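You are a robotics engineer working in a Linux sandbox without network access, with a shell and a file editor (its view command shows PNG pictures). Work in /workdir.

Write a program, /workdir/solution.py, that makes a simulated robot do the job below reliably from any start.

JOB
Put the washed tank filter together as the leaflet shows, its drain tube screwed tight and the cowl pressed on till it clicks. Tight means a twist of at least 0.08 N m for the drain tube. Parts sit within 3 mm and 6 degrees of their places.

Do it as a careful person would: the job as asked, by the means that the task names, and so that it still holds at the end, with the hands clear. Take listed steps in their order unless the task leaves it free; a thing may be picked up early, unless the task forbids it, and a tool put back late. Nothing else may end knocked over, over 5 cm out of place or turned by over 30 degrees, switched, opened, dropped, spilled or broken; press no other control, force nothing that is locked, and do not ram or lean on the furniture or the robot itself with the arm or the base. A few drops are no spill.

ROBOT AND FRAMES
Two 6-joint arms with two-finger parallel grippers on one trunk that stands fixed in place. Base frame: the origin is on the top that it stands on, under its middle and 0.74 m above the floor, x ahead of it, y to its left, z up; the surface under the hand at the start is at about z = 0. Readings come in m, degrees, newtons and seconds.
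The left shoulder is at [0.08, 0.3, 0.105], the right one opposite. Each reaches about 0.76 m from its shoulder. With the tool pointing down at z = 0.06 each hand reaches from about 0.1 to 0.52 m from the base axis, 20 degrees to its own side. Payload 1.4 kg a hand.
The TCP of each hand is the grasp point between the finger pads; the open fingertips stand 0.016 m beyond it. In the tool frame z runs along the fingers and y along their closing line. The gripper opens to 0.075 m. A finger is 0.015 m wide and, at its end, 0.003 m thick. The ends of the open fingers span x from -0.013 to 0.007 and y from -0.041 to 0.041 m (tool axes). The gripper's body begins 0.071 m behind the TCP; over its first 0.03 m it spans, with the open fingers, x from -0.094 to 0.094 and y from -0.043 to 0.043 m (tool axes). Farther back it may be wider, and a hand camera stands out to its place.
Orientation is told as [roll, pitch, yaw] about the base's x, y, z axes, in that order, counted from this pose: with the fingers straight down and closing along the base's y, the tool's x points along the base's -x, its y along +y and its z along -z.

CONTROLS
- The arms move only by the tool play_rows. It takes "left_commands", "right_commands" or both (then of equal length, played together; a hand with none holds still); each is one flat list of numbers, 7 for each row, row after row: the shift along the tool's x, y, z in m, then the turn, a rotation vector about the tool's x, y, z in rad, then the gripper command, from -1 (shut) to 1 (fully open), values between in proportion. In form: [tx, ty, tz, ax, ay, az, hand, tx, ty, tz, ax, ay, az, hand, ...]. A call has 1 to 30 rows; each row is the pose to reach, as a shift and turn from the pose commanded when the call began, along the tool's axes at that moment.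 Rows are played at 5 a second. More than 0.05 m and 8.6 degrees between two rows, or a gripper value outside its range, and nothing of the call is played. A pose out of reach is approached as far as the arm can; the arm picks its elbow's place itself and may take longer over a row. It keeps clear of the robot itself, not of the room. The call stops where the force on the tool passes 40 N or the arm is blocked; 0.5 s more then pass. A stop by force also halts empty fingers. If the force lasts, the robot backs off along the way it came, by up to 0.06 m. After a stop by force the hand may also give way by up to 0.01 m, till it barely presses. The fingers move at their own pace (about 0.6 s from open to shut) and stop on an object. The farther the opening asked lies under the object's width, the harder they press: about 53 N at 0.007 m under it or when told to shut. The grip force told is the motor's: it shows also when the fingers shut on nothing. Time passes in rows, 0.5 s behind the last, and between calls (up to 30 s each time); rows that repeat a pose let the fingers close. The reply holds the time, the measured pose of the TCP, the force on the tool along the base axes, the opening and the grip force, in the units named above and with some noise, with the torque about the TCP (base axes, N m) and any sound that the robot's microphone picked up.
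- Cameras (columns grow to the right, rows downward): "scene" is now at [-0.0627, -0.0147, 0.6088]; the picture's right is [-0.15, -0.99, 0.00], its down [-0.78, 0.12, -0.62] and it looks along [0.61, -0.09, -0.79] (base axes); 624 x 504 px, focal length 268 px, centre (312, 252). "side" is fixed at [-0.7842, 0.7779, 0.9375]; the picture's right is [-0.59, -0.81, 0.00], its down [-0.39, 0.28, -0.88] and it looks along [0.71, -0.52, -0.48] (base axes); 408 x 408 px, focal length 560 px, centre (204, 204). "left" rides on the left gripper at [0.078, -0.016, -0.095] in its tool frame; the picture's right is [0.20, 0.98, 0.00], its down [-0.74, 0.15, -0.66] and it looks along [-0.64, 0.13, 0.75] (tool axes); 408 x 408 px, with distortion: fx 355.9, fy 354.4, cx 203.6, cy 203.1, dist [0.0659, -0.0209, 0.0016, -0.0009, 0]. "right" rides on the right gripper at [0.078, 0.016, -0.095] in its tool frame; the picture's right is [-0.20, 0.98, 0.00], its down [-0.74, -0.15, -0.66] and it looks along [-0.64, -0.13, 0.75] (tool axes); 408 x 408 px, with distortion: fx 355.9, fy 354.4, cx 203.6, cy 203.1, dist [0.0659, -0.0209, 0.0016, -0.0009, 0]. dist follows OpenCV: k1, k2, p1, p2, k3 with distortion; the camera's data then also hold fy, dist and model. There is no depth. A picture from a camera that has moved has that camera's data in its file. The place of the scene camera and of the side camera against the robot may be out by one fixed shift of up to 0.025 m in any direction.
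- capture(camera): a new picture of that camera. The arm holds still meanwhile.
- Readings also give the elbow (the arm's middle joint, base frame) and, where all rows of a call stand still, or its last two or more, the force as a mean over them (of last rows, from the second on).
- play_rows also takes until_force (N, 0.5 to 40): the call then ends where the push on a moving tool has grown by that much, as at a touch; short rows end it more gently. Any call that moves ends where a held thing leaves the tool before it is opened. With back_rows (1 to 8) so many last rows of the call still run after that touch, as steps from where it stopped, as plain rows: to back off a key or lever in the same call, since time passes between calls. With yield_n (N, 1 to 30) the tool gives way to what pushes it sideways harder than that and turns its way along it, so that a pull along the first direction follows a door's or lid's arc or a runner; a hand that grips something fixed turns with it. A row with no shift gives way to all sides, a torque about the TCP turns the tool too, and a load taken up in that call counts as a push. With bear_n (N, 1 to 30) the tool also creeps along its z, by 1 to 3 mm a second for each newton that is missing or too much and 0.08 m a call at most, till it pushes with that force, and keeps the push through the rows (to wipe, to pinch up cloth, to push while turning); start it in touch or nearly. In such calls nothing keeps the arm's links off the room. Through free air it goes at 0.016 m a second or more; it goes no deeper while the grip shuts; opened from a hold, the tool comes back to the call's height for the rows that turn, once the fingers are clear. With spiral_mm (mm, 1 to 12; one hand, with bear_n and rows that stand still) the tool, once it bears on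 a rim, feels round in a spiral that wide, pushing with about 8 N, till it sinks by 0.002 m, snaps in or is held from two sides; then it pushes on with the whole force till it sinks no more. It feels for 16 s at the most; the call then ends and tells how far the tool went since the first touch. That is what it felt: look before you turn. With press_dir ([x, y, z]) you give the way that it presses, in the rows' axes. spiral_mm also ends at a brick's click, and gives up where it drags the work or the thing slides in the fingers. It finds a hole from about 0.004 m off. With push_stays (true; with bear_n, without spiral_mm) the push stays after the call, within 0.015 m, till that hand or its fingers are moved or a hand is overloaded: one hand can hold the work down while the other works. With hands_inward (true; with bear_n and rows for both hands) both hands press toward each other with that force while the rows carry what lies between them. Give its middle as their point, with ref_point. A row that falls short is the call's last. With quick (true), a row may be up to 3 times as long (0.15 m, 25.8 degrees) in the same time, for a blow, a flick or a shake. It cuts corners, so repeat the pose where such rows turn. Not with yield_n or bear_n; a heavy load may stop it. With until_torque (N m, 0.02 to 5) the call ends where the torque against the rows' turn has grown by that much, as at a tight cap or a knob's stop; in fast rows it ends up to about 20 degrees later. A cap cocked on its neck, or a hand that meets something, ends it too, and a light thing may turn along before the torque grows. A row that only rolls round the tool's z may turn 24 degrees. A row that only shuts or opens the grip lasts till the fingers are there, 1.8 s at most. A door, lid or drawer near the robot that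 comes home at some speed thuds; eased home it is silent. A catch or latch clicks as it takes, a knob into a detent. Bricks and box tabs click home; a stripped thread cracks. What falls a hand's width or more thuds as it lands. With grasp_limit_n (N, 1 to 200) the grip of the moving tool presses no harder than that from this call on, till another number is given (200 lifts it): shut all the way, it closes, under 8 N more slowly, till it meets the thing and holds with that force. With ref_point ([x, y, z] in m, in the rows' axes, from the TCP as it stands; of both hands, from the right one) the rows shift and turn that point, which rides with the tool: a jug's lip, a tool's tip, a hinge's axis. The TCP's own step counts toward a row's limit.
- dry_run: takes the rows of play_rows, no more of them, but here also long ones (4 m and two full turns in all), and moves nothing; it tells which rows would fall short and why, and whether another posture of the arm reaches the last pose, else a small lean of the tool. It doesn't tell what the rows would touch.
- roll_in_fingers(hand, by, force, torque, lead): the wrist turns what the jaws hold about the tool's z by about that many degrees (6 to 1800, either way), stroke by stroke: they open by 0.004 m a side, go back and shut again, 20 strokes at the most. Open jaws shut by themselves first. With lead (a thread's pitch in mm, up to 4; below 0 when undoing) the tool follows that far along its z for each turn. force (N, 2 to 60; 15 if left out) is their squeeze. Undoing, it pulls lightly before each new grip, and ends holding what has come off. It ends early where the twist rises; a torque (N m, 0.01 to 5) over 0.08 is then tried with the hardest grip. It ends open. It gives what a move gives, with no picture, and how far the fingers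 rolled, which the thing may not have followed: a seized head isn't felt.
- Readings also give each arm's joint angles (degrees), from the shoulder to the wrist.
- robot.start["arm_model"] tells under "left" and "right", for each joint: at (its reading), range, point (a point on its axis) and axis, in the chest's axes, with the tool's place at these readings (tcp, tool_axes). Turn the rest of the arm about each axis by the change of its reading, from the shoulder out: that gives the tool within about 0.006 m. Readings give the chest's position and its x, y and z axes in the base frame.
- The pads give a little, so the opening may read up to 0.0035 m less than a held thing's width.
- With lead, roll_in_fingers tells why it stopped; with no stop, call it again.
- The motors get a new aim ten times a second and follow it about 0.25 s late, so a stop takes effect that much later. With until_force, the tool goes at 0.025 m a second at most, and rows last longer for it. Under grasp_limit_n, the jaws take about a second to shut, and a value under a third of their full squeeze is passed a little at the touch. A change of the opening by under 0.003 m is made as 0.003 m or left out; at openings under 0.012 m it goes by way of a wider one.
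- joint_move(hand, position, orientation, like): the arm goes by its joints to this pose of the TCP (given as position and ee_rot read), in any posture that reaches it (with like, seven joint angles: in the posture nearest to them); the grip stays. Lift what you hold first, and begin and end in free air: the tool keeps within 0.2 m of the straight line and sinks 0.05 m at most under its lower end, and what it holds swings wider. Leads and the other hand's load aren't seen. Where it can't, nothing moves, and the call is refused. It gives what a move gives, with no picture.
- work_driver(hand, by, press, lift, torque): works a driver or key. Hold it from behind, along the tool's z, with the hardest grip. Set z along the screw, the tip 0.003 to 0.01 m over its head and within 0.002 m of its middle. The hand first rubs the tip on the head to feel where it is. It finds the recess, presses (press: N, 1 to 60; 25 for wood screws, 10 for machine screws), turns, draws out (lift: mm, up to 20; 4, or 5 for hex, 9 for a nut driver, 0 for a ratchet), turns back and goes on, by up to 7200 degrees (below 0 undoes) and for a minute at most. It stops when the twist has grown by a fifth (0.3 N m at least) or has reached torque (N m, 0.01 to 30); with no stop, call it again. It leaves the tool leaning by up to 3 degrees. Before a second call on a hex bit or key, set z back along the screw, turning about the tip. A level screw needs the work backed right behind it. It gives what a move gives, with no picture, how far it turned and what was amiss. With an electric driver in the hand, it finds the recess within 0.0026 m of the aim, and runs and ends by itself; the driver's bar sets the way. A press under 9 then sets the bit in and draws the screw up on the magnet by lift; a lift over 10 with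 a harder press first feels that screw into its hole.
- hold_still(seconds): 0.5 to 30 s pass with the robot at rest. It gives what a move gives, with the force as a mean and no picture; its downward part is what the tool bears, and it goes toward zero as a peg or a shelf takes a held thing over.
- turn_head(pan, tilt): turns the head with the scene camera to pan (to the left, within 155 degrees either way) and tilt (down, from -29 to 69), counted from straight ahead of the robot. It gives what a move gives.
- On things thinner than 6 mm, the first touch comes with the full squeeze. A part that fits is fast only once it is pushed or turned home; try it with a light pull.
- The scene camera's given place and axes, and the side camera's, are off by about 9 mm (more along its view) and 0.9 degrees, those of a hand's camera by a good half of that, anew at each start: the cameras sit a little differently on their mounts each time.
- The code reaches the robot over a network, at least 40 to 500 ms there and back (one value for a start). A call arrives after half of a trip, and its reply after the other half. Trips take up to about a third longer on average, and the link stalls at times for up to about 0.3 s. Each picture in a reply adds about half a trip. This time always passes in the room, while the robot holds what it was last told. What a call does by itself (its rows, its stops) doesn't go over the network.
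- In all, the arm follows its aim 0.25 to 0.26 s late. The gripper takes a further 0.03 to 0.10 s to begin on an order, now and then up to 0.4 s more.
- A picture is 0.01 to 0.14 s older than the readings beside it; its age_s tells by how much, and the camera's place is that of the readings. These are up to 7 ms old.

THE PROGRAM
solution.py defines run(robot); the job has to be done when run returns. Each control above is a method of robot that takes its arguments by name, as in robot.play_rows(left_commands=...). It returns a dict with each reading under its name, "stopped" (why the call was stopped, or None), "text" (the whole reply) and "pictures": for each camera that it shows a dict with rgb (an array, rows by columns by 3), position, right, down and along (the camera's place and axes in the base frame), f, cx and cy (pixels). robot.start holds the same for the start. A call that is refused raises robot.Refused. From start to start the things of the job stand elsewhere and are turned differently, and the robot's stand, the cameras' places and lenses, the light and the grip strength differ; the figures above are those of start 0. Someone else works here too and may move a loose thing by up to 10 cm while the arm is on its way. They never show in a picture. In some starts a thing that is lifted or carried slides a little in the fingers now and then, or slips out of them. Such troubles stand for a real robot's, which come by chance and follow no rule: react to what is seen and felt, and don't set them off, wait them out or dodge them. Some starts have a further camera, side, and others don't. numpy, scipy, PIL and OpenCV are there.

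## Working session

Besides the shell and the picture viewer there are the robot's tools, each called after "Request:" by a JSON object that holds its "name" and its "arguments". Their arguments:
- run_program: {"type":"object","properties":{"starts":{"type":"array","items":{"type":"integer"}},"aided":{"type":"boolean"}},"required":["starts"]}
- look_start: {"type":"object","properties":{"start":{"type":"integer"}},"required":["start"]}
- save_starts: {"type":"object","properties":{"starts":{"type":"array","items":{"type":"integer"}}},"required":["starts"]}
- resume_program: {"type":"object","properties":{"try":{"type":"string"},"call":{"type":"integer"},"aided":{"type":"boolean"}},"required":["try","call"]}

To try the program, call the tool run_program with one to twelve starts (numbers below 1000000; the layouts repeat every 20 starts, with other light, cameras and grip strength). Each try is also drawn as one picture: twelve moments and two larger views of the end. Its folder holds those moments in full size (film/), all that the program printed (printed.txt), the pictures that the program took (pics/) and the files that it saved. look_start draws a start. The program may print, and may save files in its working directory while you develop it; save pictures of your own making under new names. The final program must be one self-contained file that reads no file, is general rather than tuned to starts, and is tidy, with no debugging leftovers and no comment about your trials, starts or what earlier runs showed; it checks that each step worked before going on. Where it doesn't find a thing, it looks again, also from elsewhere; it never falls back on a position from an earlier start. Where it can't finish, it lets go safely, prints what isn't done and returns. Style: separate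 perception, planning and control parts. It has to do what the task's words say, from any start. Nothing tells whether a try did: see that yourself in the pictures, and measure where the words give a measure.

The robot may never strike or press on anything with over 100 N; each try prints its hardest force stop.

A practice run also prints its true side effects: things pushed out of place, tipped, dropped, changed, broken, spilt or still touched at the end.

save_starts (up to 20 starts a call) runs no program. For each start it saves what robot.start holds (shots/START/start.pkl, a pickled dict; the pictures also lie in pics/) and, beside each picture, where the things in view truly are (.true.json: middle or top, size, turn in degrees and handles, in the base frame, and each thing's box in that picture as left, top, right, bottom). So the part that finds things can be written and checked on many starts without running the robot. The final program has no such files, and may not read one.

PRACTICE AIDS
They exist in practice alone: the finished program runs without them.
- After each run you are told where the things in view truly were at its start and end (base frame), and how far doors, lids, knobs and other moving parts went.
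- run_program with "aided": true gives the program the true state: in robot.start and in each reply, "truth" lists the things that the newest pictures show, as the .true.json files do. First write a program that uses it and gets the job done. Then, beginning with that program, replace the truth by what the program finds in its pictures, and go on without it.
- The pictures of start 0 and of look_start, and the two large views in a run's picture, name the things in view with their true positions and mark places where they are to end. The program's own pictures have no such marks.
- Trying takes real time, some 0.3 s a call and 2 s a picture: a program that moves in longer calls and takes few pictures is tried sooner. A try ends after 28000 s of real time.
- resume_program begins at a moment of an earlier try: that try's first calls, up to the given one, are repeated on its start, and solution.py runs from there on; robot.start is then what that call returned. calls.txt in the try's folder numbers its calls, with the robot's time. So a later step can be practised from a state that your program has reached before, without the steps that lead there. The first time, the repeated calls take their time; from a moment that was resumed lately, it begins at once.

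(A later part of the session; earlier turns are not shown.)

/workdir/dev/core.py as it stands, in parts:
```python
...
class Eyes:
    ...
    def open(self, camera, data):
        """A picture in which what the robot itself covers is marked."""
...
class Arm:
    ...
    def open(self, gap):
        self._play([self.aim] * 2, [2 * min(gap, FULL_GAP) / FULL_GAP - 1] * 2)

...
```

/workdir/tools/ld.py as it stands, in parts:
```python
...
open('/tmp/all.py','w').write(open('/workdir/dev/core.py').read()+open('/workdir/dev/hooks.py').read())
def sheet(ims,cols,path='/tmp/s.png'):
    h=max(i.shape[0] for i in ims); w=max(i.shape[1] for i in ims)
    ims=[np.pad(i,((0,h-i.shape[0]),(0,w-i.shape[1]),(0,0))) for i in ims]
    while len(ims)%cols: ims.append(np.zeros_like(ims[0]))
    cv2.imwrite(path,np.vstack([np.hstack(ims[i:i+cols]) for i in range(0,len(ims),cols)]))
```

Request:
{"name": "run_program", "arguments": {"starts": [5]}}

```text
start 5: the program ran to its end; ended at 127 s after 102 calls; force stops 0; side effects: none; picture: runs/009_start5/film.png
truly, at the start (base frame, m): sump seal middle [0.273, -0.03, 0.013], turned 90.0 degrees; mesh filter middle [0.375, -0.132, 0.043], turned 90.0 degrees; crumb basket middle [0.273, -0.132, 0.034], turned 90.0 degrees; drain tube middle [0.383, -0.018, 0.077], turned 90.0 degrees; tube cowl middle [0.325, -0.075, 0.021], turned 90.0 degrees; filter sump middle [0.325, 0.13, 0.014], turned -90.0 degrees; blue filter board middle [0.325, -0.08, 0.014], turned -90.0 degrees; leaflet middle [0.573, 0.089, 0.133], turned -83.0 degrees; amber water glass middle [0.348, -0.584, 0.041], turned 90.0 degrees; wash jet middle [0.326, 0.6, 0.023], turned 90.0 degrees; wash jet middle [0.264, 0.6, 0.023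], turned 90.0 degrees; blue jet board middle [0.295, 0.63, 0.01], turned -90.0 degrees; wash jet middle [0.202, 0.6, 0.023], turned 90.0 degrees; wash jet middle [0.326, 0.66, 0.023], turned 90.0 degrees; green water glass middle [0.152, -0.584, 0.044], turned 90.0 degrees; drive jet middle [0.264, 0.66, 0.023], turned 90.0 degrees
truly, at the end (base frame, m): 
 129.65 159.03] miss [-0.35  0.31 -0.14 -0.09  0.47  0.22] F [1.8, -2.3, 1.8] gap 57.2 16.0
  #91 look left corr [ 0.34 -0.1   0.2 ]: basket q0.73 n299 s0 | board q0.83 n74 s1 | mesh q0.65 n110 s1 | tube q0.79 n62 s1 | sump q0.67 n30 s1
       basket on sump [  1.9   -0.11 100.05] axis [ 3.04 -0.39] in hand [15.07  0.2  57.2 ] axis [-0.36 -0.   -0.93]
       mesh on sump [-1.27  0.19 26.25] axis [ 2.67 -0.51] 
  #93 left settle(2) -> True at [311.47 129.07 158.86] miss [-0.34 -0.05  0.52  0.07 -0.3   0.02] F [-4.8, 3.8, -5.2] gap 57.2 16.2
  #94 look left corr [ 0.2  -0.05  0.16]: basket q0.74 n299 s0 | board q0.80 n74 s0 | mesh q0.70 n109 s0 | tube q0.78 n62 s1 | sump q0.65 n29 s1
       basket on sump [ 2.27 -0.35 99.87] axis [ 2.37 -0.52] in hand [15.09  0.2  57.18] axis [-0.36 -0.   -0.93]
       mesh on sump [-1.4   0.14 26.37] axis [ 2.71 -0.48] 
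  #96 left settle(2) -> True at [311.82 128.72 156.4 ] miss [ 0.07 -0.25 -1.04  0.06  0.25 -0.12] F [-5.9, 3.9, -5.0] gap 57.2 16.4
   #97 play_rows {'until_force': 6} -> stopped in row 3 (left hand): the force on the tool changed by as much as was asked; the commanded pose now lies on the row's line, as far along as the tool got | left joints allow a turn about the tool's z of: [120.0, -120.0] / stopped in row 3 (left hand): the force on the tool changed by as much as was asked; the commanded pose now lies on the row's line, as far along as the tool got
  #97 left move(1) -> False at [312.07 129.2  153.33] miss [ 2.46 -0.19 40.83  0.08  0.47 -0.05] F [-5.2, 2.4, -4.8] gap 57.2 16.3
  #98 look left corr [ 0.04  0.01 -0.  ]: basket q0.74 n276 s1 | board q0.79 n74 s0 | mesh q0.64 n117 s0 | tube q0.82 n56 s0 | sump q0.67 n36 s1
       basket on sump [ 1.28  0.3  94.41] axis [ 3.45 -0.69] in hand [15.63  0.14 56.72] axis [-0.37 -0.   -0.93]
       mesh on sump [-1.47  0.09 26.48] axis [ 2.71 -0.46] 
  #99 left open(1) -> None at [311.95 129.18 153.33]  F [-0.3, 0.2, -0.3] gap 74.9 0.1
  #100 left move(1) -> True at [298.31 138.66 203.57] miss [ 0.08 -0.81 -2.01  0.07 -0.05 -0.05] F [-1.2, 0.3, -3.3] gap 74.9 0.0
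  #101 look left corr [-0.77  0.34  0.72]: basket!(0.25) q0.69 n196 s22 | board q0.76 n62 s11 | mesh q0.65 n48 s1 | tube q0.84 n52 s2 | sump q0.56 n19 s1
       basket on sump [-1.46  1.77 59.96] axis [ 5.87 -2.29] 
       mesh on sump [-1.43  0.06 26.45] axis [ 2.72 -0.45] 
  #102 left travel(1) -> True at [255.53 341.03 193.09] miss [-0.1  -0.36  3.09  0.1  -0.   -0.63] F [1.7, -1.4, 0.8] gap 74.9 0.0
```

```bash
cd /workdir; cut -c1-230 runs/009_start5/printed.txt | head -120; cat > tools/vs.py <<'E'
import cv2,numpy as np,sys,glob
# vs.py rundir from to cols width
run=glob.glob(f'/workdir/runs/{sys.argv[1]}*')[0]; a,b=int(sys.argv[2]),int(sys.argv[3]); cols=int(sys.argv[4]) if len(sys.argv)>4 else 5; W=int(sys.argv[5]) if len(sys.argv)>5 else 380
ims=[]
for f in sorted(glob.glob(run+'/v*.jpg')):
    n=int(f.split('/')[-1][1:4])
    if a<=n<=b:
        im=cv2.resize(cv2.imread(f),(W,W),interpolation=cv2.INTER_AREA); cv2.putText(im,f.split('/')[-1][1:-4],(4,16),0,.55,(0,0,255),2); ims.append(im)
while len(ims)%cols: ims.append(ims[0]*0)
cv2.imwrite('/tmp/s.png',np.vstack([np.hstack(ims[i:i+cols]) for i in range(0,len(ims),cols)])); print(len(ims))
E
python tools/vs.py 009 0 200 6 320
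```

```text
  #1 left travel(1) -> True at [256.24 340.92 189.3 ] miss [ 0.62 -0.47 -0.7   0.01  0.41 -0.26] F [2.2, -0.5, 3.0] gap 74.9 0.0
  #2 right travel(1) -> True at [ 255.14 -340.72  190.1 ] miss [-0.49  1.06  0.1  -0.05  0.21  0.26] F [3.5, 2.1, 4.0] gap 74.9 0.1
GRASP seal left tilt 15 h 4 q [-60.18  20.65 101.74  42.63   0.97   3.7 ] 0.6s
  #3 left travel(1) -> True at [234.26 167.21 151.9 ] miss [ 0.24 -0.01  0.01 -0.53 -0.25  0.4 ] F [-0.9, 2.4, -1.8] gap 74.9 0.1
  #4 look left corr [-16.51   8.63   0.68]: sump q0.65 n377 s4 | seal q0.75 n52 s2 | board q0.87 n47 s1 | tube q0.85 n25 s1
  #5 left travel(1) -> True at [247.92  -6.47 137.03] miss [-0.96  1.78 -0.25  0.5   0.29 -0.1 ] F [-2.5, 4.9, -2.9] gap 74.9 0.1
  #6 look left corr [ 4.14 -1.33 -4.3 ]: basket q0.84 n147 s3 | seal q0.71 n129 s1 | board q0.84 n140 s2 | mesh q0.65 n146 s4 | cowl q0.73 n79 s0 | tube q0.71 n31 s0
  #7 left open(1) -> None at [251.97  -7.8  132.84]  F [-1.5, 2.0, -1.4] gap 74.9 0.1
  #8 left travel(1) -> True at [254.47 -18.47  84.26] miss [ 2.21 -1.96  3.31 -0.48 -0.58  0.48] F [-1.3, 2.6, 1.2] gap 74.9 0.2
  #9 look left corr [ 1.4   0.5  -0.17]: seal q0.63 n198 s2 | basket q0.84 n113 s0 | board q0.84 n145 s1 | mesh q0.60 n158 s1 | cowl q0.67 n91 s0 | tube q0.78 n31 s0
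  #10 left move(1) -> True at [256.4  -25.54  41.05] miss [-1.46  0.81 -0.38  0.16  0.03 -0.4 ] F [0.2, -0.5, 1.0] gap 74.9 0.1
  #11 look left corr [ 0.42  0.8  -0.17]: seal q0.60 n241 s4 | basket q0.81 n127 s3 | board q0.93 n104 s1 | cowl q0.75 n99 s0 | mesh q0.45 n44 s0
  #12 left move(1) -> True at [259.95 -29.93  27.97] miss [ 0.82 -0.43  0.09  0.19 -0.03 -0.24] F [-0.3, 0.1, 1.0] gap 74.9 0.0
  #13 left settle(1) -> True at [259.39 -30.07  27.62] miss [ 0.27 -0.57 -0.25 -0.12 -0.09 -0.14] F [6.0, -7.0, 2.1] gap 74.9 0.0
  #14 look left corr [-0.25 -0.13 -0.55]: seal q0.58 n263 s0 | basket q0.77 n117 s2 | board q0.96 n90 s1 | cowl q0.67 n103 s0 | mesh q0.55 n31 s0
  #15 left shut(1) -> None at [257.57 -30.92  26.75]  F [-0.2, 1.6, 0.9] gap 55.4 4.6
  #16 look left corr [ 0.29 -0.21 -0.01]: seal!(0.48) q0.63 n215 s1 | board q0.92 n125 s1 | basket q0.76 n92 s0 | cowl q0.70 n70 s0 | mesh q0.48 n22 s0
       seal on sump [ -51.86 -164.91    4.72] axis [-0.7   1.84] in hand [-1.48  0.7  23.32] axis [-0.24  0.   -0.97]
  #17 left move(1) -> True at [256.77 -29.42  55.25] miss [-1.1   1.71 -6.49  0.85  0.53 -0.  ] F [-0.5, 1.3, -2.6] gap 55.4 3.9
  #18 look left corr [-0.19 -0.12 -0.42]: seal q0.60 n214 s0 | board q0.91 n130 s1 | basket q0.84 n94 s0 | mesh q0.56 n71 s0 | cowl q0.69 n56 s0 | tube q0.75 n17 s0
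       seal on sump [ -53.37 -162.84   32.72] axis [0.01 0.99] in hand [-1.39  0.79 23.24] axis [-0.24  0.   -0.97]
  #20 left travel(2) -> True at [306.48 132.51  72.4 ] miss [-1.58  2.69  0.16  0.93  0.03 -0.66] F [1.7, -1.4, 0.4] gap 55.4 4.2
  #21 look left corr [ 0.73 -0.63  0.41]: seal q0.61 n215 s1 | sump q0.59 n377 s1 | board q0.77 n32 s1
       seal on sump [-0.28  2.35 50.4 ] axis [-0.1  -0.74] in hand [-1.42  0.75 23.36] axis [-0.24  0.   -0.97]
  #22 left move(1) -> True at [307.64 130.36  57.23] miss [ 0.16  0.61  2.84 -0.21 -0.24  0.13] F [0.0, 0.1, 0.6] gap 55.4 4.5
  #23 look left corr [-0.36  0.39 -0.74]: seal q0.61 n215 s0 | sump q0.55 n342 s2 | board q0.33 n15 s0
       seal on sump [ 0.03  0.79 34.1 ] axis [-0.21  0.11] in hand [-1.42  0.73 23.36] axis [-0.24  0.   -0.97]
  #26 left settle(3) -> True at [307.2  129.72  52.45] miss [-0.14 -0.22 -0.97  0.07 -0.08 -0.17] F [1.8, 0.3, -2.2] gap 55.4 4.4
  #27 look left corr [-0.92 -0.25 -0.39]: seal q0.60 n215 s0 | sump q0.45 n355 s3
       seal on sump [-0.6  -0.93 29.62] axis [-0.02 -0.04] in hand [-1.43  0.71 23.37] axis [-0.24  0.   -0.97]
  #28 left settle(1) -> True at [306.64 130.26  52.17] miss [-0.23 -0.11 -0.27 -0.06  0.04 -0.29] F [0.2, -1.9, 0.4] gap 55.4 4.4
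  #29 left move(1) -> True at [308.16 131.13  47.51] miss [ 1.28  0.76  3.07 -0.38 -0.33  0.19] F [-0.2, -0.4, 1.3] gap 55.4 4.5
  #30 look left corr [-0. -0.  0.]: seal q0.69 n194 s0 | sump q0.22 n358 s3
       seal on sump [ 1.46  0.58 25.03] axis [-0.28  0.4 ] in hand [-1.47  0.68 23.48] axis [-0.24  0.01 -0.97]
  #31 left open(1) -> None at [308.34 131.42  46.47]  F [-1.2, 1.4, 0.4] gap 74.9 0.0
  #32 left move(1) -> True at [297.26 138.67  96.1 ] miss [ 0.55  0.19 -3.66  0.25  0.38  0.15] F [-0.4, -0.7, -1.4] gap 74.9 0.1
  #33 look left corr [ 0.09 -0.45  0.5 ]: seal q0.72 n163 s3 | sump q0.59 n401 s2 | board q0.97 n23 s0
       seal on sump [-0.2   0.77 25.16] axis [1.44 1.56] 
GRASP mesh left tilt 22 h 32 q [-55.17  50.78  47.8   59.77   0.51   0.69] 0.7s
  #34 left open(1) -> None at [297.34 138.16  96.89]  F [0.6, 0.3, -1.5] gap 74.9 0.1
  #36 left travel(2) -> True at [ 344.03 -115.18  106.96] miss [-3.   -1.55  0.67 -0.35  0.36 -0.31] F [-8.6, 10.8, -5.0] gap 74.9 0.1
  #37 look left corr [0.35 0.42 2.  ]: mesh q0.63 n232 s1 | basket q0.90 n42 s3 | board q0.97 n44 s2
  #38 left move(1) -> True at [ 355.5  -125.91   70.58] miss [ 0.84 -0.11  2.32  0.09 -0.06 -0.06] F [-0.5, 0.6, 0.2] gap 74.9 0.1
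  #39 look left corr [-0.4   0.27  0.75]: mesh q0.67 n280 s1 | board q0.96 n54 s1 | basket q0.94 n25 s2
  #40 left move(1) -> True at [ 357.98 -130.26   55.94] miss [ 0.42 -0.28  0.69 -0.18 -0.28  0.11] F [2.3, -4.5, 2.2] gap 74.9 0.2
  #40 left settle(0) -> True at [ 357.98 -130.26   55.94] miss [ 0.42 -0.28  0.69 -0.18 -0.28  0.11] F [2.3, -4.5, 2.2] gap 74.9 0.2
  #41 look left corr [ 0.18  0.53 -0.18]: mesh q0.61 n296 s1 | board q0.97 n56 s3
  #42 left shut(1) -> None at [ 357.81 -129.26   51.44]  F [1.2, -2.5, 2.3] gap 57.2 16.7
  #43 look left corr [ 0.2   0.17 -0.15]: board q0.99 n53 s1 | mesh q0.62 n199 s2 | cowl q0.84 n27 s5
       mesh on sump [  50.74 -262.56    7.21] axis [ 0.23 -0.25] in hand [ 9.14  0.19 43.68] axis [-0.37 -0.   -0.93]
  #44 left move(1) -> True at [ 359.37 -128.99   85.57] miss [ 1.36  0.1  -0.72  0.06 -0.18  0.06] F [-2.8, 2.4, -0.5] gap 57.2 15.7
  #45 look left corr [-0.7  -0.36 -0.77]: board q0.96 n49 s2 | mesh q0.68 n196 s3
       mesh on sump [  50.88 -261.95   41.99] axis [-0.43  0.41] in hand [ 9.46  0.08 42.18] axis [-0.35 -0.   -0.94]
  #47 left travel(2) -> True at [307.5  129.5   94.13] miss [-0.29 -1.3   1.22 -0.3  -0.63  0.14] F [-4.6, 1.2, -3.3] gap 57.2 16.2
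  #48 look left corr [-0.1  -0.05 -0.14]: seal q0.57 n109 s1 | sump q0.58 n223 s1 | mesh q0.66 n200 s1 | board q0.78 n68 s0 | tube q0.78 n22 s0
       seal on sump [-0.64  1.01 25.63] axis [1.64 1.54] 
       mesh on sump [ 0.15 -1.75 51.17] axis [-0.66  0.37] in hand [ 9.52  0.14 42.15] axis [-0.35 -0.   -0.94]
  #49 left move(1) -> True at [308.3  131.07  77.89] miss [ 0.55  0.13  2.98 -0.22 -0.38  0.17] F [-0.7, 0.1, 2.1] gap 57.2 16.0
  #50 look left corr [ 0.15 -0.16  0.21]: seal q0.51 n98 s0 | sump q0.54 n255 s1 | mesh q0.59 n169 s0 | board q0.77 n54 s1 | tube q0.67 n14 s0
       seal on sump [-0.76  1.04 25.76] axis [1.71 1.51] 
       mesh on sump [ 1.11 -0.09 35.24] axis [-0.44  0.29] in hand [ 9.55  0.16 42.14] axis [-0.35 -0.   -0.94]
  #60 left settle(10) -> False at [308.19 130.16  74.8 ] miss [ 0.51 -0.64  0.88 -0.09 -0.29 -0.08] F [-1.5, -0.4, -0.9] gap 57.2 16.3
  #61 look left corr [0.51 0.65 0.33]: seal q0.50 n100 s2 | sump q0.25 n263 s1 | mesh!(0.61) q0.72 n154 s0 | board q0.52 n48 s3
       seal on sump [-0.8   1.03 25.85] axis [1.72 1.51] 
       mesh on sump [ 1.71  0.17 31.2 ] axis [ 0.35 -0.4 ] in hand [ 9.65  0.45 43.23] axis [-0.37 -0.   -0.93]
  #67 left settle(6) -> True at [306.56 131.09  74.09] miss [-0.18  0.12  0.21  0.    0.01  0.11] F [1.3, -1.2, -0.1] gap 57.2 16.1
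   #68 play_rows {'until_force': 6} -> stopped in row 4 (left hand): the force on the tool changed by as much as was asked; the commanded pose now lies on the row's line, as far along as the tool got | left joints allow a turn abo
  #68 left move(1) -> False at [306.95 130.8   70.44] miss [ 0.21 -0.18  8.56 -0.11 -0.15  0.01] F [-0.6, 0.5, -0.2] gap 57.2 16.6
  #69 look left corr [-0.1  -0.27 -0.36]: seal q0.53 n84 s0 | sump q0.54 n278 s1 | mesh q0.69 n167 s0 | board q0.79 n46 s0
       seal on sump [-0.77  1.   25.75] axis [1.7  1.55] 
       mesh on sump [ 0.17 -0.57 26.2 ] axis [-0.07  0.18] in hand [ 9.7   0.42 43.21] axis [-0.37 -0.   -0.93]
  #70 left open(1) -> None at [306.92 130.56  69.97]  F [-1.4, -0.1, -0.7] gap 74.9 0.0
  #71 left move(1) -> True at [290.11 141.55 117.75] miss [ 0.28 -0.1  -3.31 -0.08  0.04  0.06] F [-4.1, 2.9, -3.3] gap 74.9 0.0
  #72 look left corr [0.12 0.15 0.16]: seal q0.56 n71 s1 | mesh q0.72 n195 s3 | sump q0.37 n208 s6 | board!(0.64) q0.86 n53 s0
       seal on sump [-0.75  0.97 25.72] axis [1.68 1.56] 
       mesh on sump [-0.2   0.39 25.68] axis [ 2.59 -0.44] 
GRASP basket left tilt 22 h 44 q [-65.34  35.02  72.19  50.73  -0.23  -1.35] 0.3s
  #73 left open(1) -> None at [290.09 141.69 118.43]  F [-0.3, -0.1, -2.2] gap 74.9 0.0
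  #75 left travel(2) -> True at [ 249.76 -108.15  117.18] miss [ 1.69  3.26 -0.69  0.68 -0.26 -0.49] F [-2.6, 5.9, -2.2] gap 74.9 0.1
  #76 look left corr [-1.17 -0.06 -1.27]: basket q0.81 n267 s1 | board q0.95 n53 s15 | cowl q0.79 n99 s3
  #77 left move(1) -> True at [ 254.37 -128.13   84.17] miss [ 0.23 -2.54  4.27 -0.48 -0.27 -0.18] F [0.4, 0.6, 2.2] gap 74.9 0.0
  #78 look left corr [ 0.16 -0.01 -0.14]: basket q0.75 n318 s1 | board q0.96 n45 s3 | cowl q0.82 n68 s1
  #79 left move(1) -> True at [ 255.74 -130.9    66.18] miss [-0.58 -0.61 -0.76 -0.27  0.05  0.03] F [-3.0, 5.8, -0.4] gap 74.9 0.0
  #81 left settle(2) -> True at [ 256.19 -130.5    66.57] miss [-0.13 -0.21 -0.37  0.04  0.09  0.26] F [-2.4, 2.2, -0.9] gap 74.9 0.0
  #82 look left corr [ 0.03 -0.03 -0.25]: basket q0.72 n342 s0 | board q0.96 n46 s1 | cowl q0.80 n66 s0
  #83 left shut(1) -> None at [ 256.56 -129.69   66.28]  F [-3.8, 6.6, -0.3] gap 57.2 16.3
  #84 look left corr [0.11 0.06 0.11]: basket q0.77 n299 s1 | board q0.98 n49 s2 | cowl q0.78 n69 s0
       basket on sump [ -50.57 -263.47    7.76] axis [-0.18  0.73] in hand [15.09  0.11 57.09] axis [-0.36 -0.   -0.93]
  #85 left move(1) -> True at [ 256.1  -129.07   99.4 ] miss [-0.57  0.56 -1.99  0.19  0.09  0.01] F [-4.4, 8.7, -4.5] gap 57.2 16.4
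  #86 look left corr [0.54 0.26 0.27]: basket q0.76 n298 s0 | board q0.98 n48 s2 | cowl q0.83 n68 s0
       basket on sump [ -50.6  -262.44   40.94] axis [-0.21  0.46] in hand [15.08  0.18 57.17] axis [-0.36 -0.   -0.93]
  #88 left travel(2) -> True at [311.12 128.14 178.01] miss [-2.15 -0.98  1.17 -0.05  0.47 -0.67] F [3.3, -3.1, 2.8] gap 57.2 16.1
  #89 look left corr [-0.76 -1.06  0.93]: basket q0.73 n299 s0 | board q0.76 n74 s2 | mesh q0.70 n82 s1 | tube q0.84 n78 s2 | sump q0.47 n20 s1
       basket on sump [  0.19  -3.18 119.77] axis [ 3.12 -0.13] in hand [15.05  0.2  57.2 ] axis [-0.36 -0.   -0.93]
       mesh on sump [-0.99  0.27 26.08] axis [ 2.59 -0.54] 
  #90 left move(1) -> True at [311.6  129.65 159.03] miss [-0.35  0.31 -0.14 -0.09  0.47  0.22] F [1.8, -2.3, 1.8] gap 57.2 16.0
  #91 look left corr [ 0.34 -0.1   0.2 ]: basket q0.73 n299 s0 | board q0.83 n74 s1 | mesh q0.65 n110 s1 | tube q0.79 n62 s1 | sump q0.67 n30 s1
       basket on sump [  1.9   -0.11 100.05] axis [ 3.04 -0.39] in hand [15.07  0.2  57.2 ] axis [-0.36 -0.   -0.93]
       mesh on sump [-1.27  0.19 26.25] axis [ 2.67 -0.51] 
  #93 left settle(2) -> True at [311.47 129.07 158.86] miss [-0.34 -0.05  0.52  0.07 -0.3   0.02] F [-4.8, 3.8, -5.2] gap 57.2 16.2
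  #94 look left corr [ 0.2  -0.05  0.16]: basket q0.74 n299 s0 | board q0.80 n74 s0 | mesh q0.70 n109 s0 | tube q0.78 n62 s1 | sump q0.65 n29 s1
       basket on sump [ 2.27 -0.35 99.87] axis [ 2.37 -0.52] in hand [15.09  0.2  57.18] axis [-0.36 -0.   -0.93]
       mesh on sump [-1.4   0.14 26.37] axis [ 2.71 -0.48] 
  #96 left settle(2) -> True at [311.82 128.72 156.4 ] miss [ 0.07 -0.25 -1.04  0.06  0.25 -0.12] F [-5.9, 3.9, -5.0] gap 57.2 16.4
   #97 play_rows {'until_force': 6} -> stopped in row 3 (left hand): the force on the tool changed by as much as was asked; the commanded pose now lies on the row's line, as far along as the tool got | left joints allow a turn abo
  #97 left move(1) -> False at [312.07 129.2  153.33] miss [ 2.46 -0.19 40.83  0.08  0.47 -0.05] F [-5.2, 2.4, -4.8] gap 57.2 16.3
  #98 look left corr [ 0.04  0.01 -0.  ]: basket q0.74 n276 s1 | board q0.79 n74 s0 | mesh q0.64 n117 s0 | tube q0.82 n56 s0 | sump q0.67 n36 s1
       basket on sump [ 1.28  0.3  94.41] axis [ 3.45 -0.69] in hand [15.63  0.14 56.72] axis [-0.37 -0.   -0.93]
       mesh on sump [-1.47  0.09 26.48] axis [ 2.71 -0.46] 
  #99 left open(1) -> None at [311.95 129.18 153.33]  F [-0.3, 0.2, -0.3] gap 74.9 0.1
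  #100 left move(1) -> True at [298.31 138.66 203.57] miss [ 0.08 -0.81 -2.01  0.07 -0.05 -0.05] F [-1.2, 0.3, -3.3] gap 74.9 0.0
  #101 look left corr [-0.77  0.34  0.72]: basket!(0.25) q0.69 n196 s22 | board q0.76 n62 s11 | mesh q0.65 n48 s1 | tube q0.84 n52 s2 | sump q0.56 n19 s1
       basket on sump [-1.46  1.77 59.96] axis [ 5.87 -2.29] 
       mesh on sump [-1.43  0.06 26.45] axis [ 2.72 -0.45] 
  #102 left travel(1) -> True at [255.53 341.03 193.09] miss [-0.1  -0.36  3.09  0.1  -0.   -0.63] F [1.7, -1.4, 0.8] gap 74.9 0.0
36
```

View /tmp/s.png

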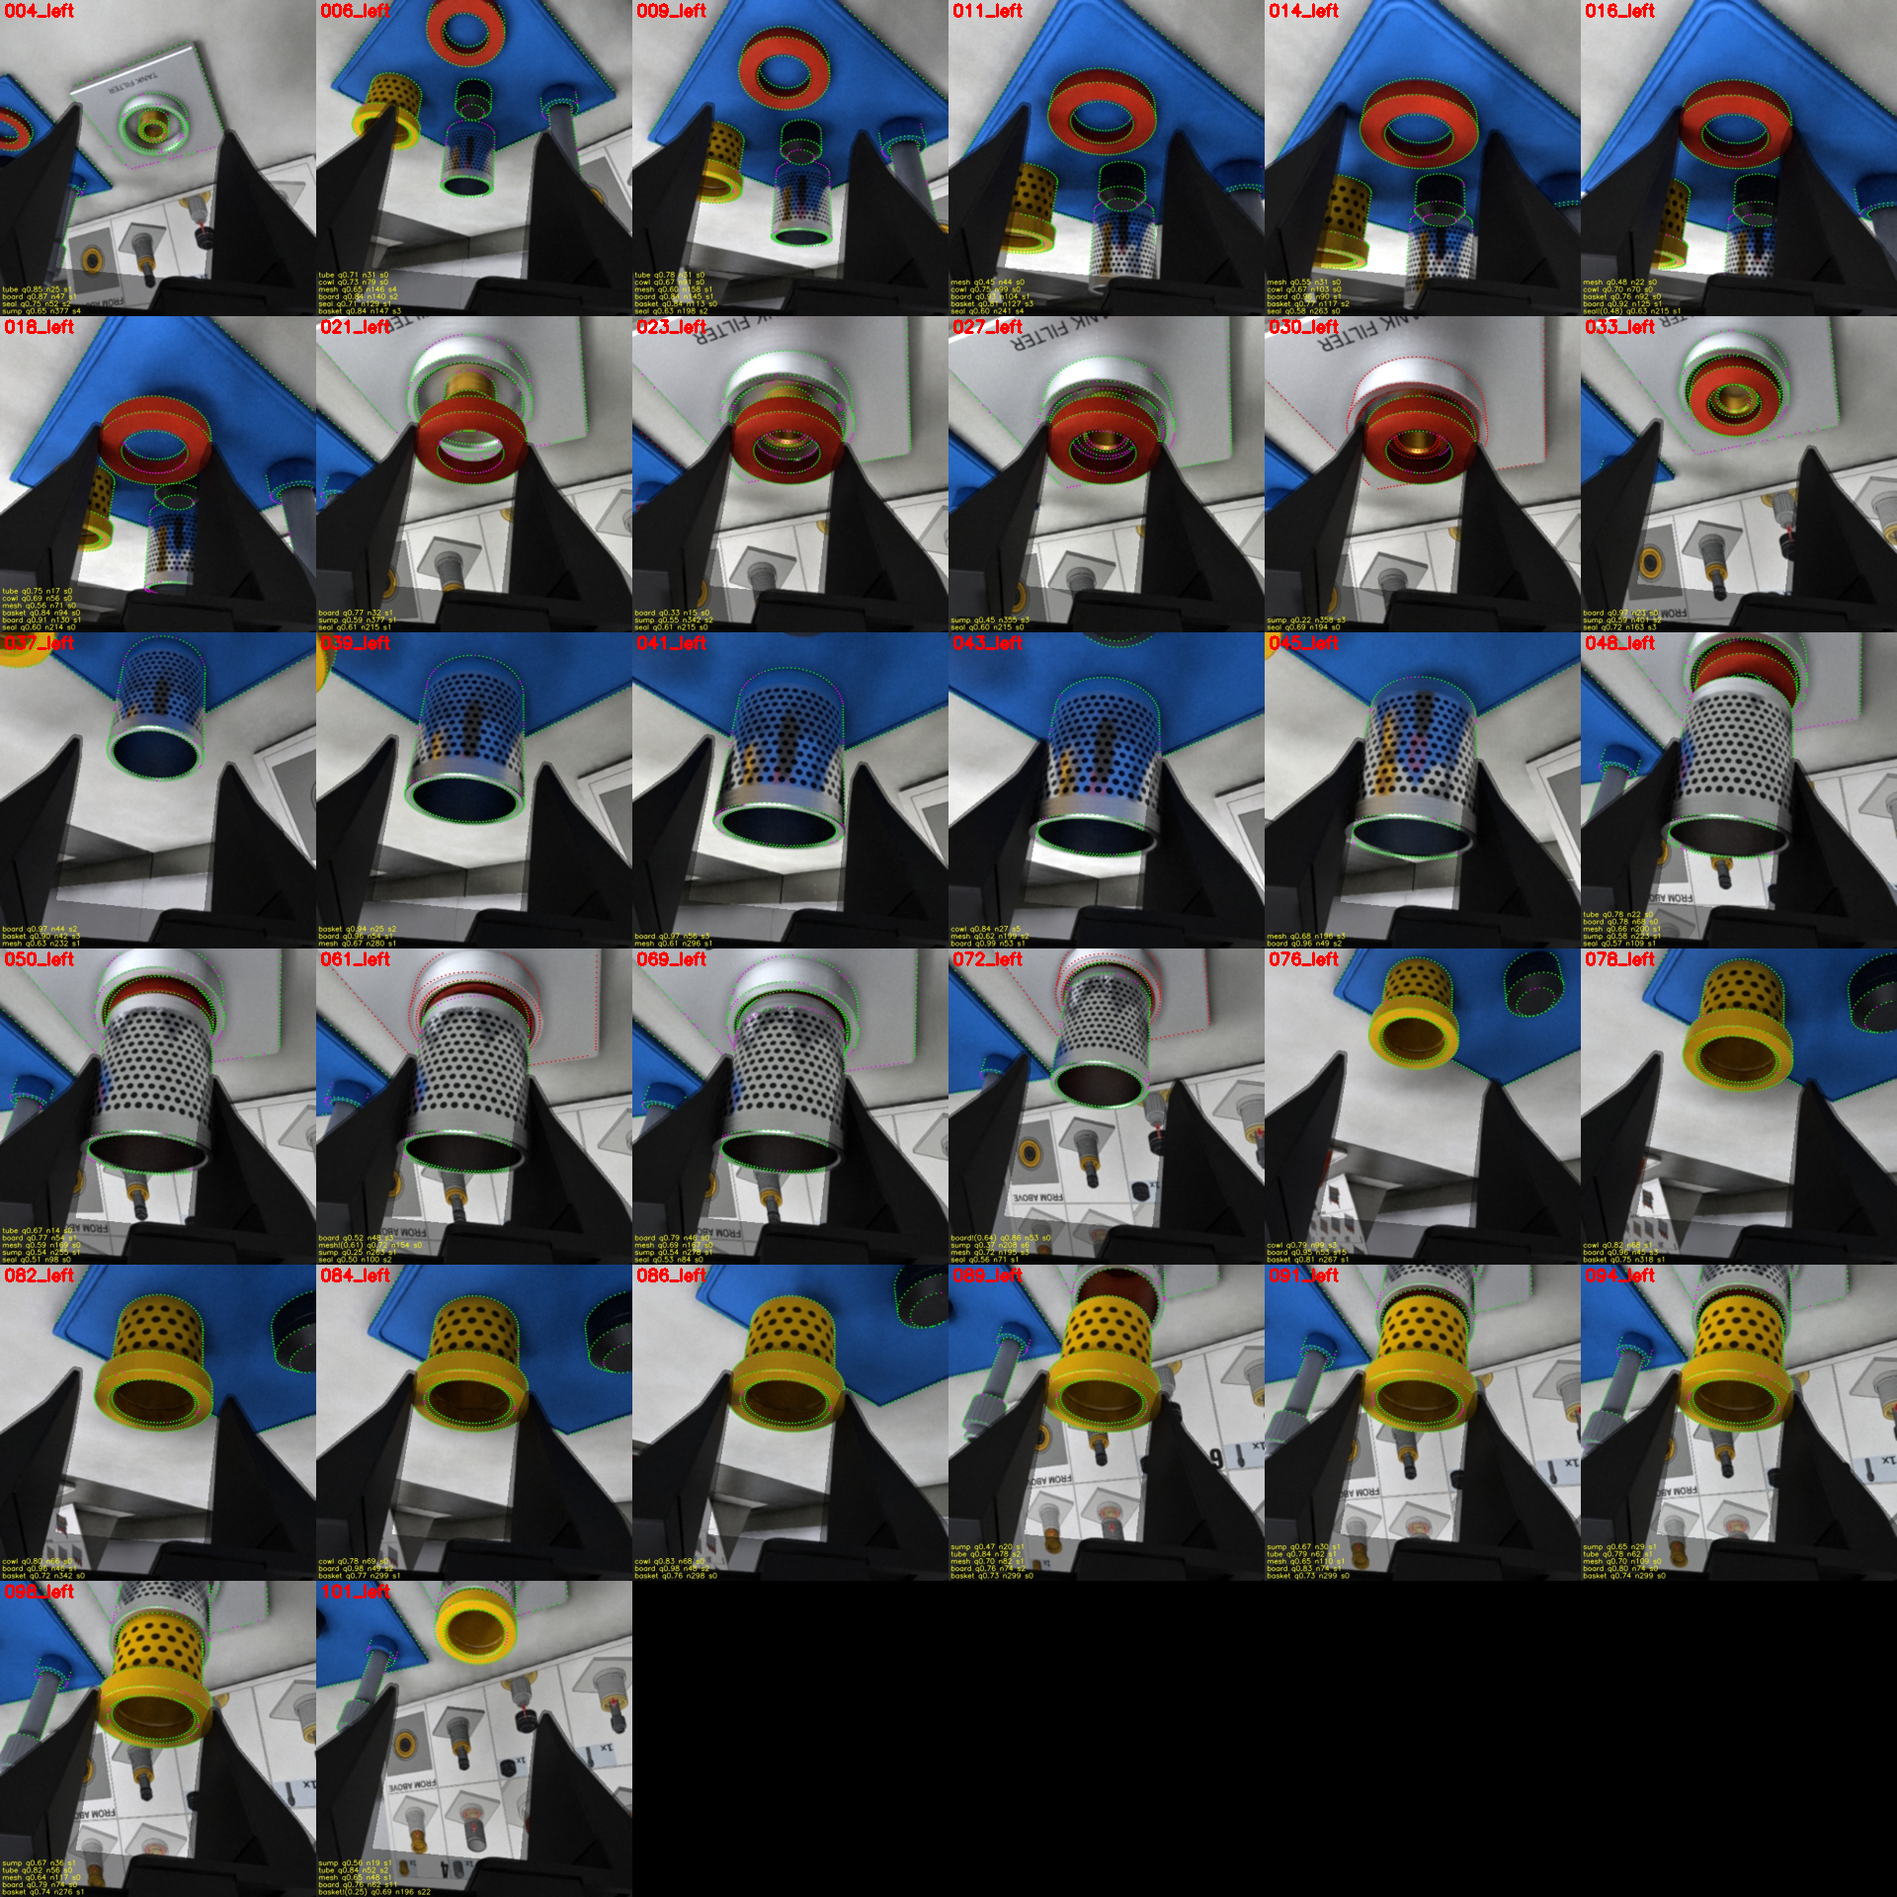

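```bash
cd /workdir; ls runs/009_start5/pics | head -12; cat > tools/raw.py <<'E'
import cv2,numpy as np,sys,glob,pickle
# raw.py run x0,y0,x1,y1 scale cols n1 n2 ...
run=glob.glob(f'/workdir/runs/{sys.argv[1]}*')[0]; x0,y0,x1,y1=map(int,sys.argv[2].split(',')); k=float(sys.argv[3]); cols=int(sys.argv[4]); ims=[]
for n in sys.argv[5:]:
    im=pickle.load(open(f'{run}/w{int(n):03d}.pkl','rb'))[2]['rgb'][y0:y1,x0:x1,::-1]
    im=cv2.resize((255*(im/255.)**.7).astype(np.uint8),(int((x1-x0)*k),int((y1-y0)*k)),interpolation=cv2.INTER_CUBIC); cv2.putText(im,n,(4,18),0,.6,(0,0,255),2); ims.append(im)
while len(ims)%cols: ims.append(ims[0]*0)
cv2.imwrite('/tmp/s.png',np.vstack([np.hstack(ims[i:i+cols]) for i in range(0,len(ims),cols)]))
E
python tools/raw.py 009 60,0,300,230 2.4 3 27 30 33 48 50 61 69 72 89
```

```text
000_left.json
000_left.png
000_right.json
000_right.png
000_scene.json
000_scene.png
000_side.json
000_side.png
006_left.json
006_left.png
008_left.json
008_left.png
```

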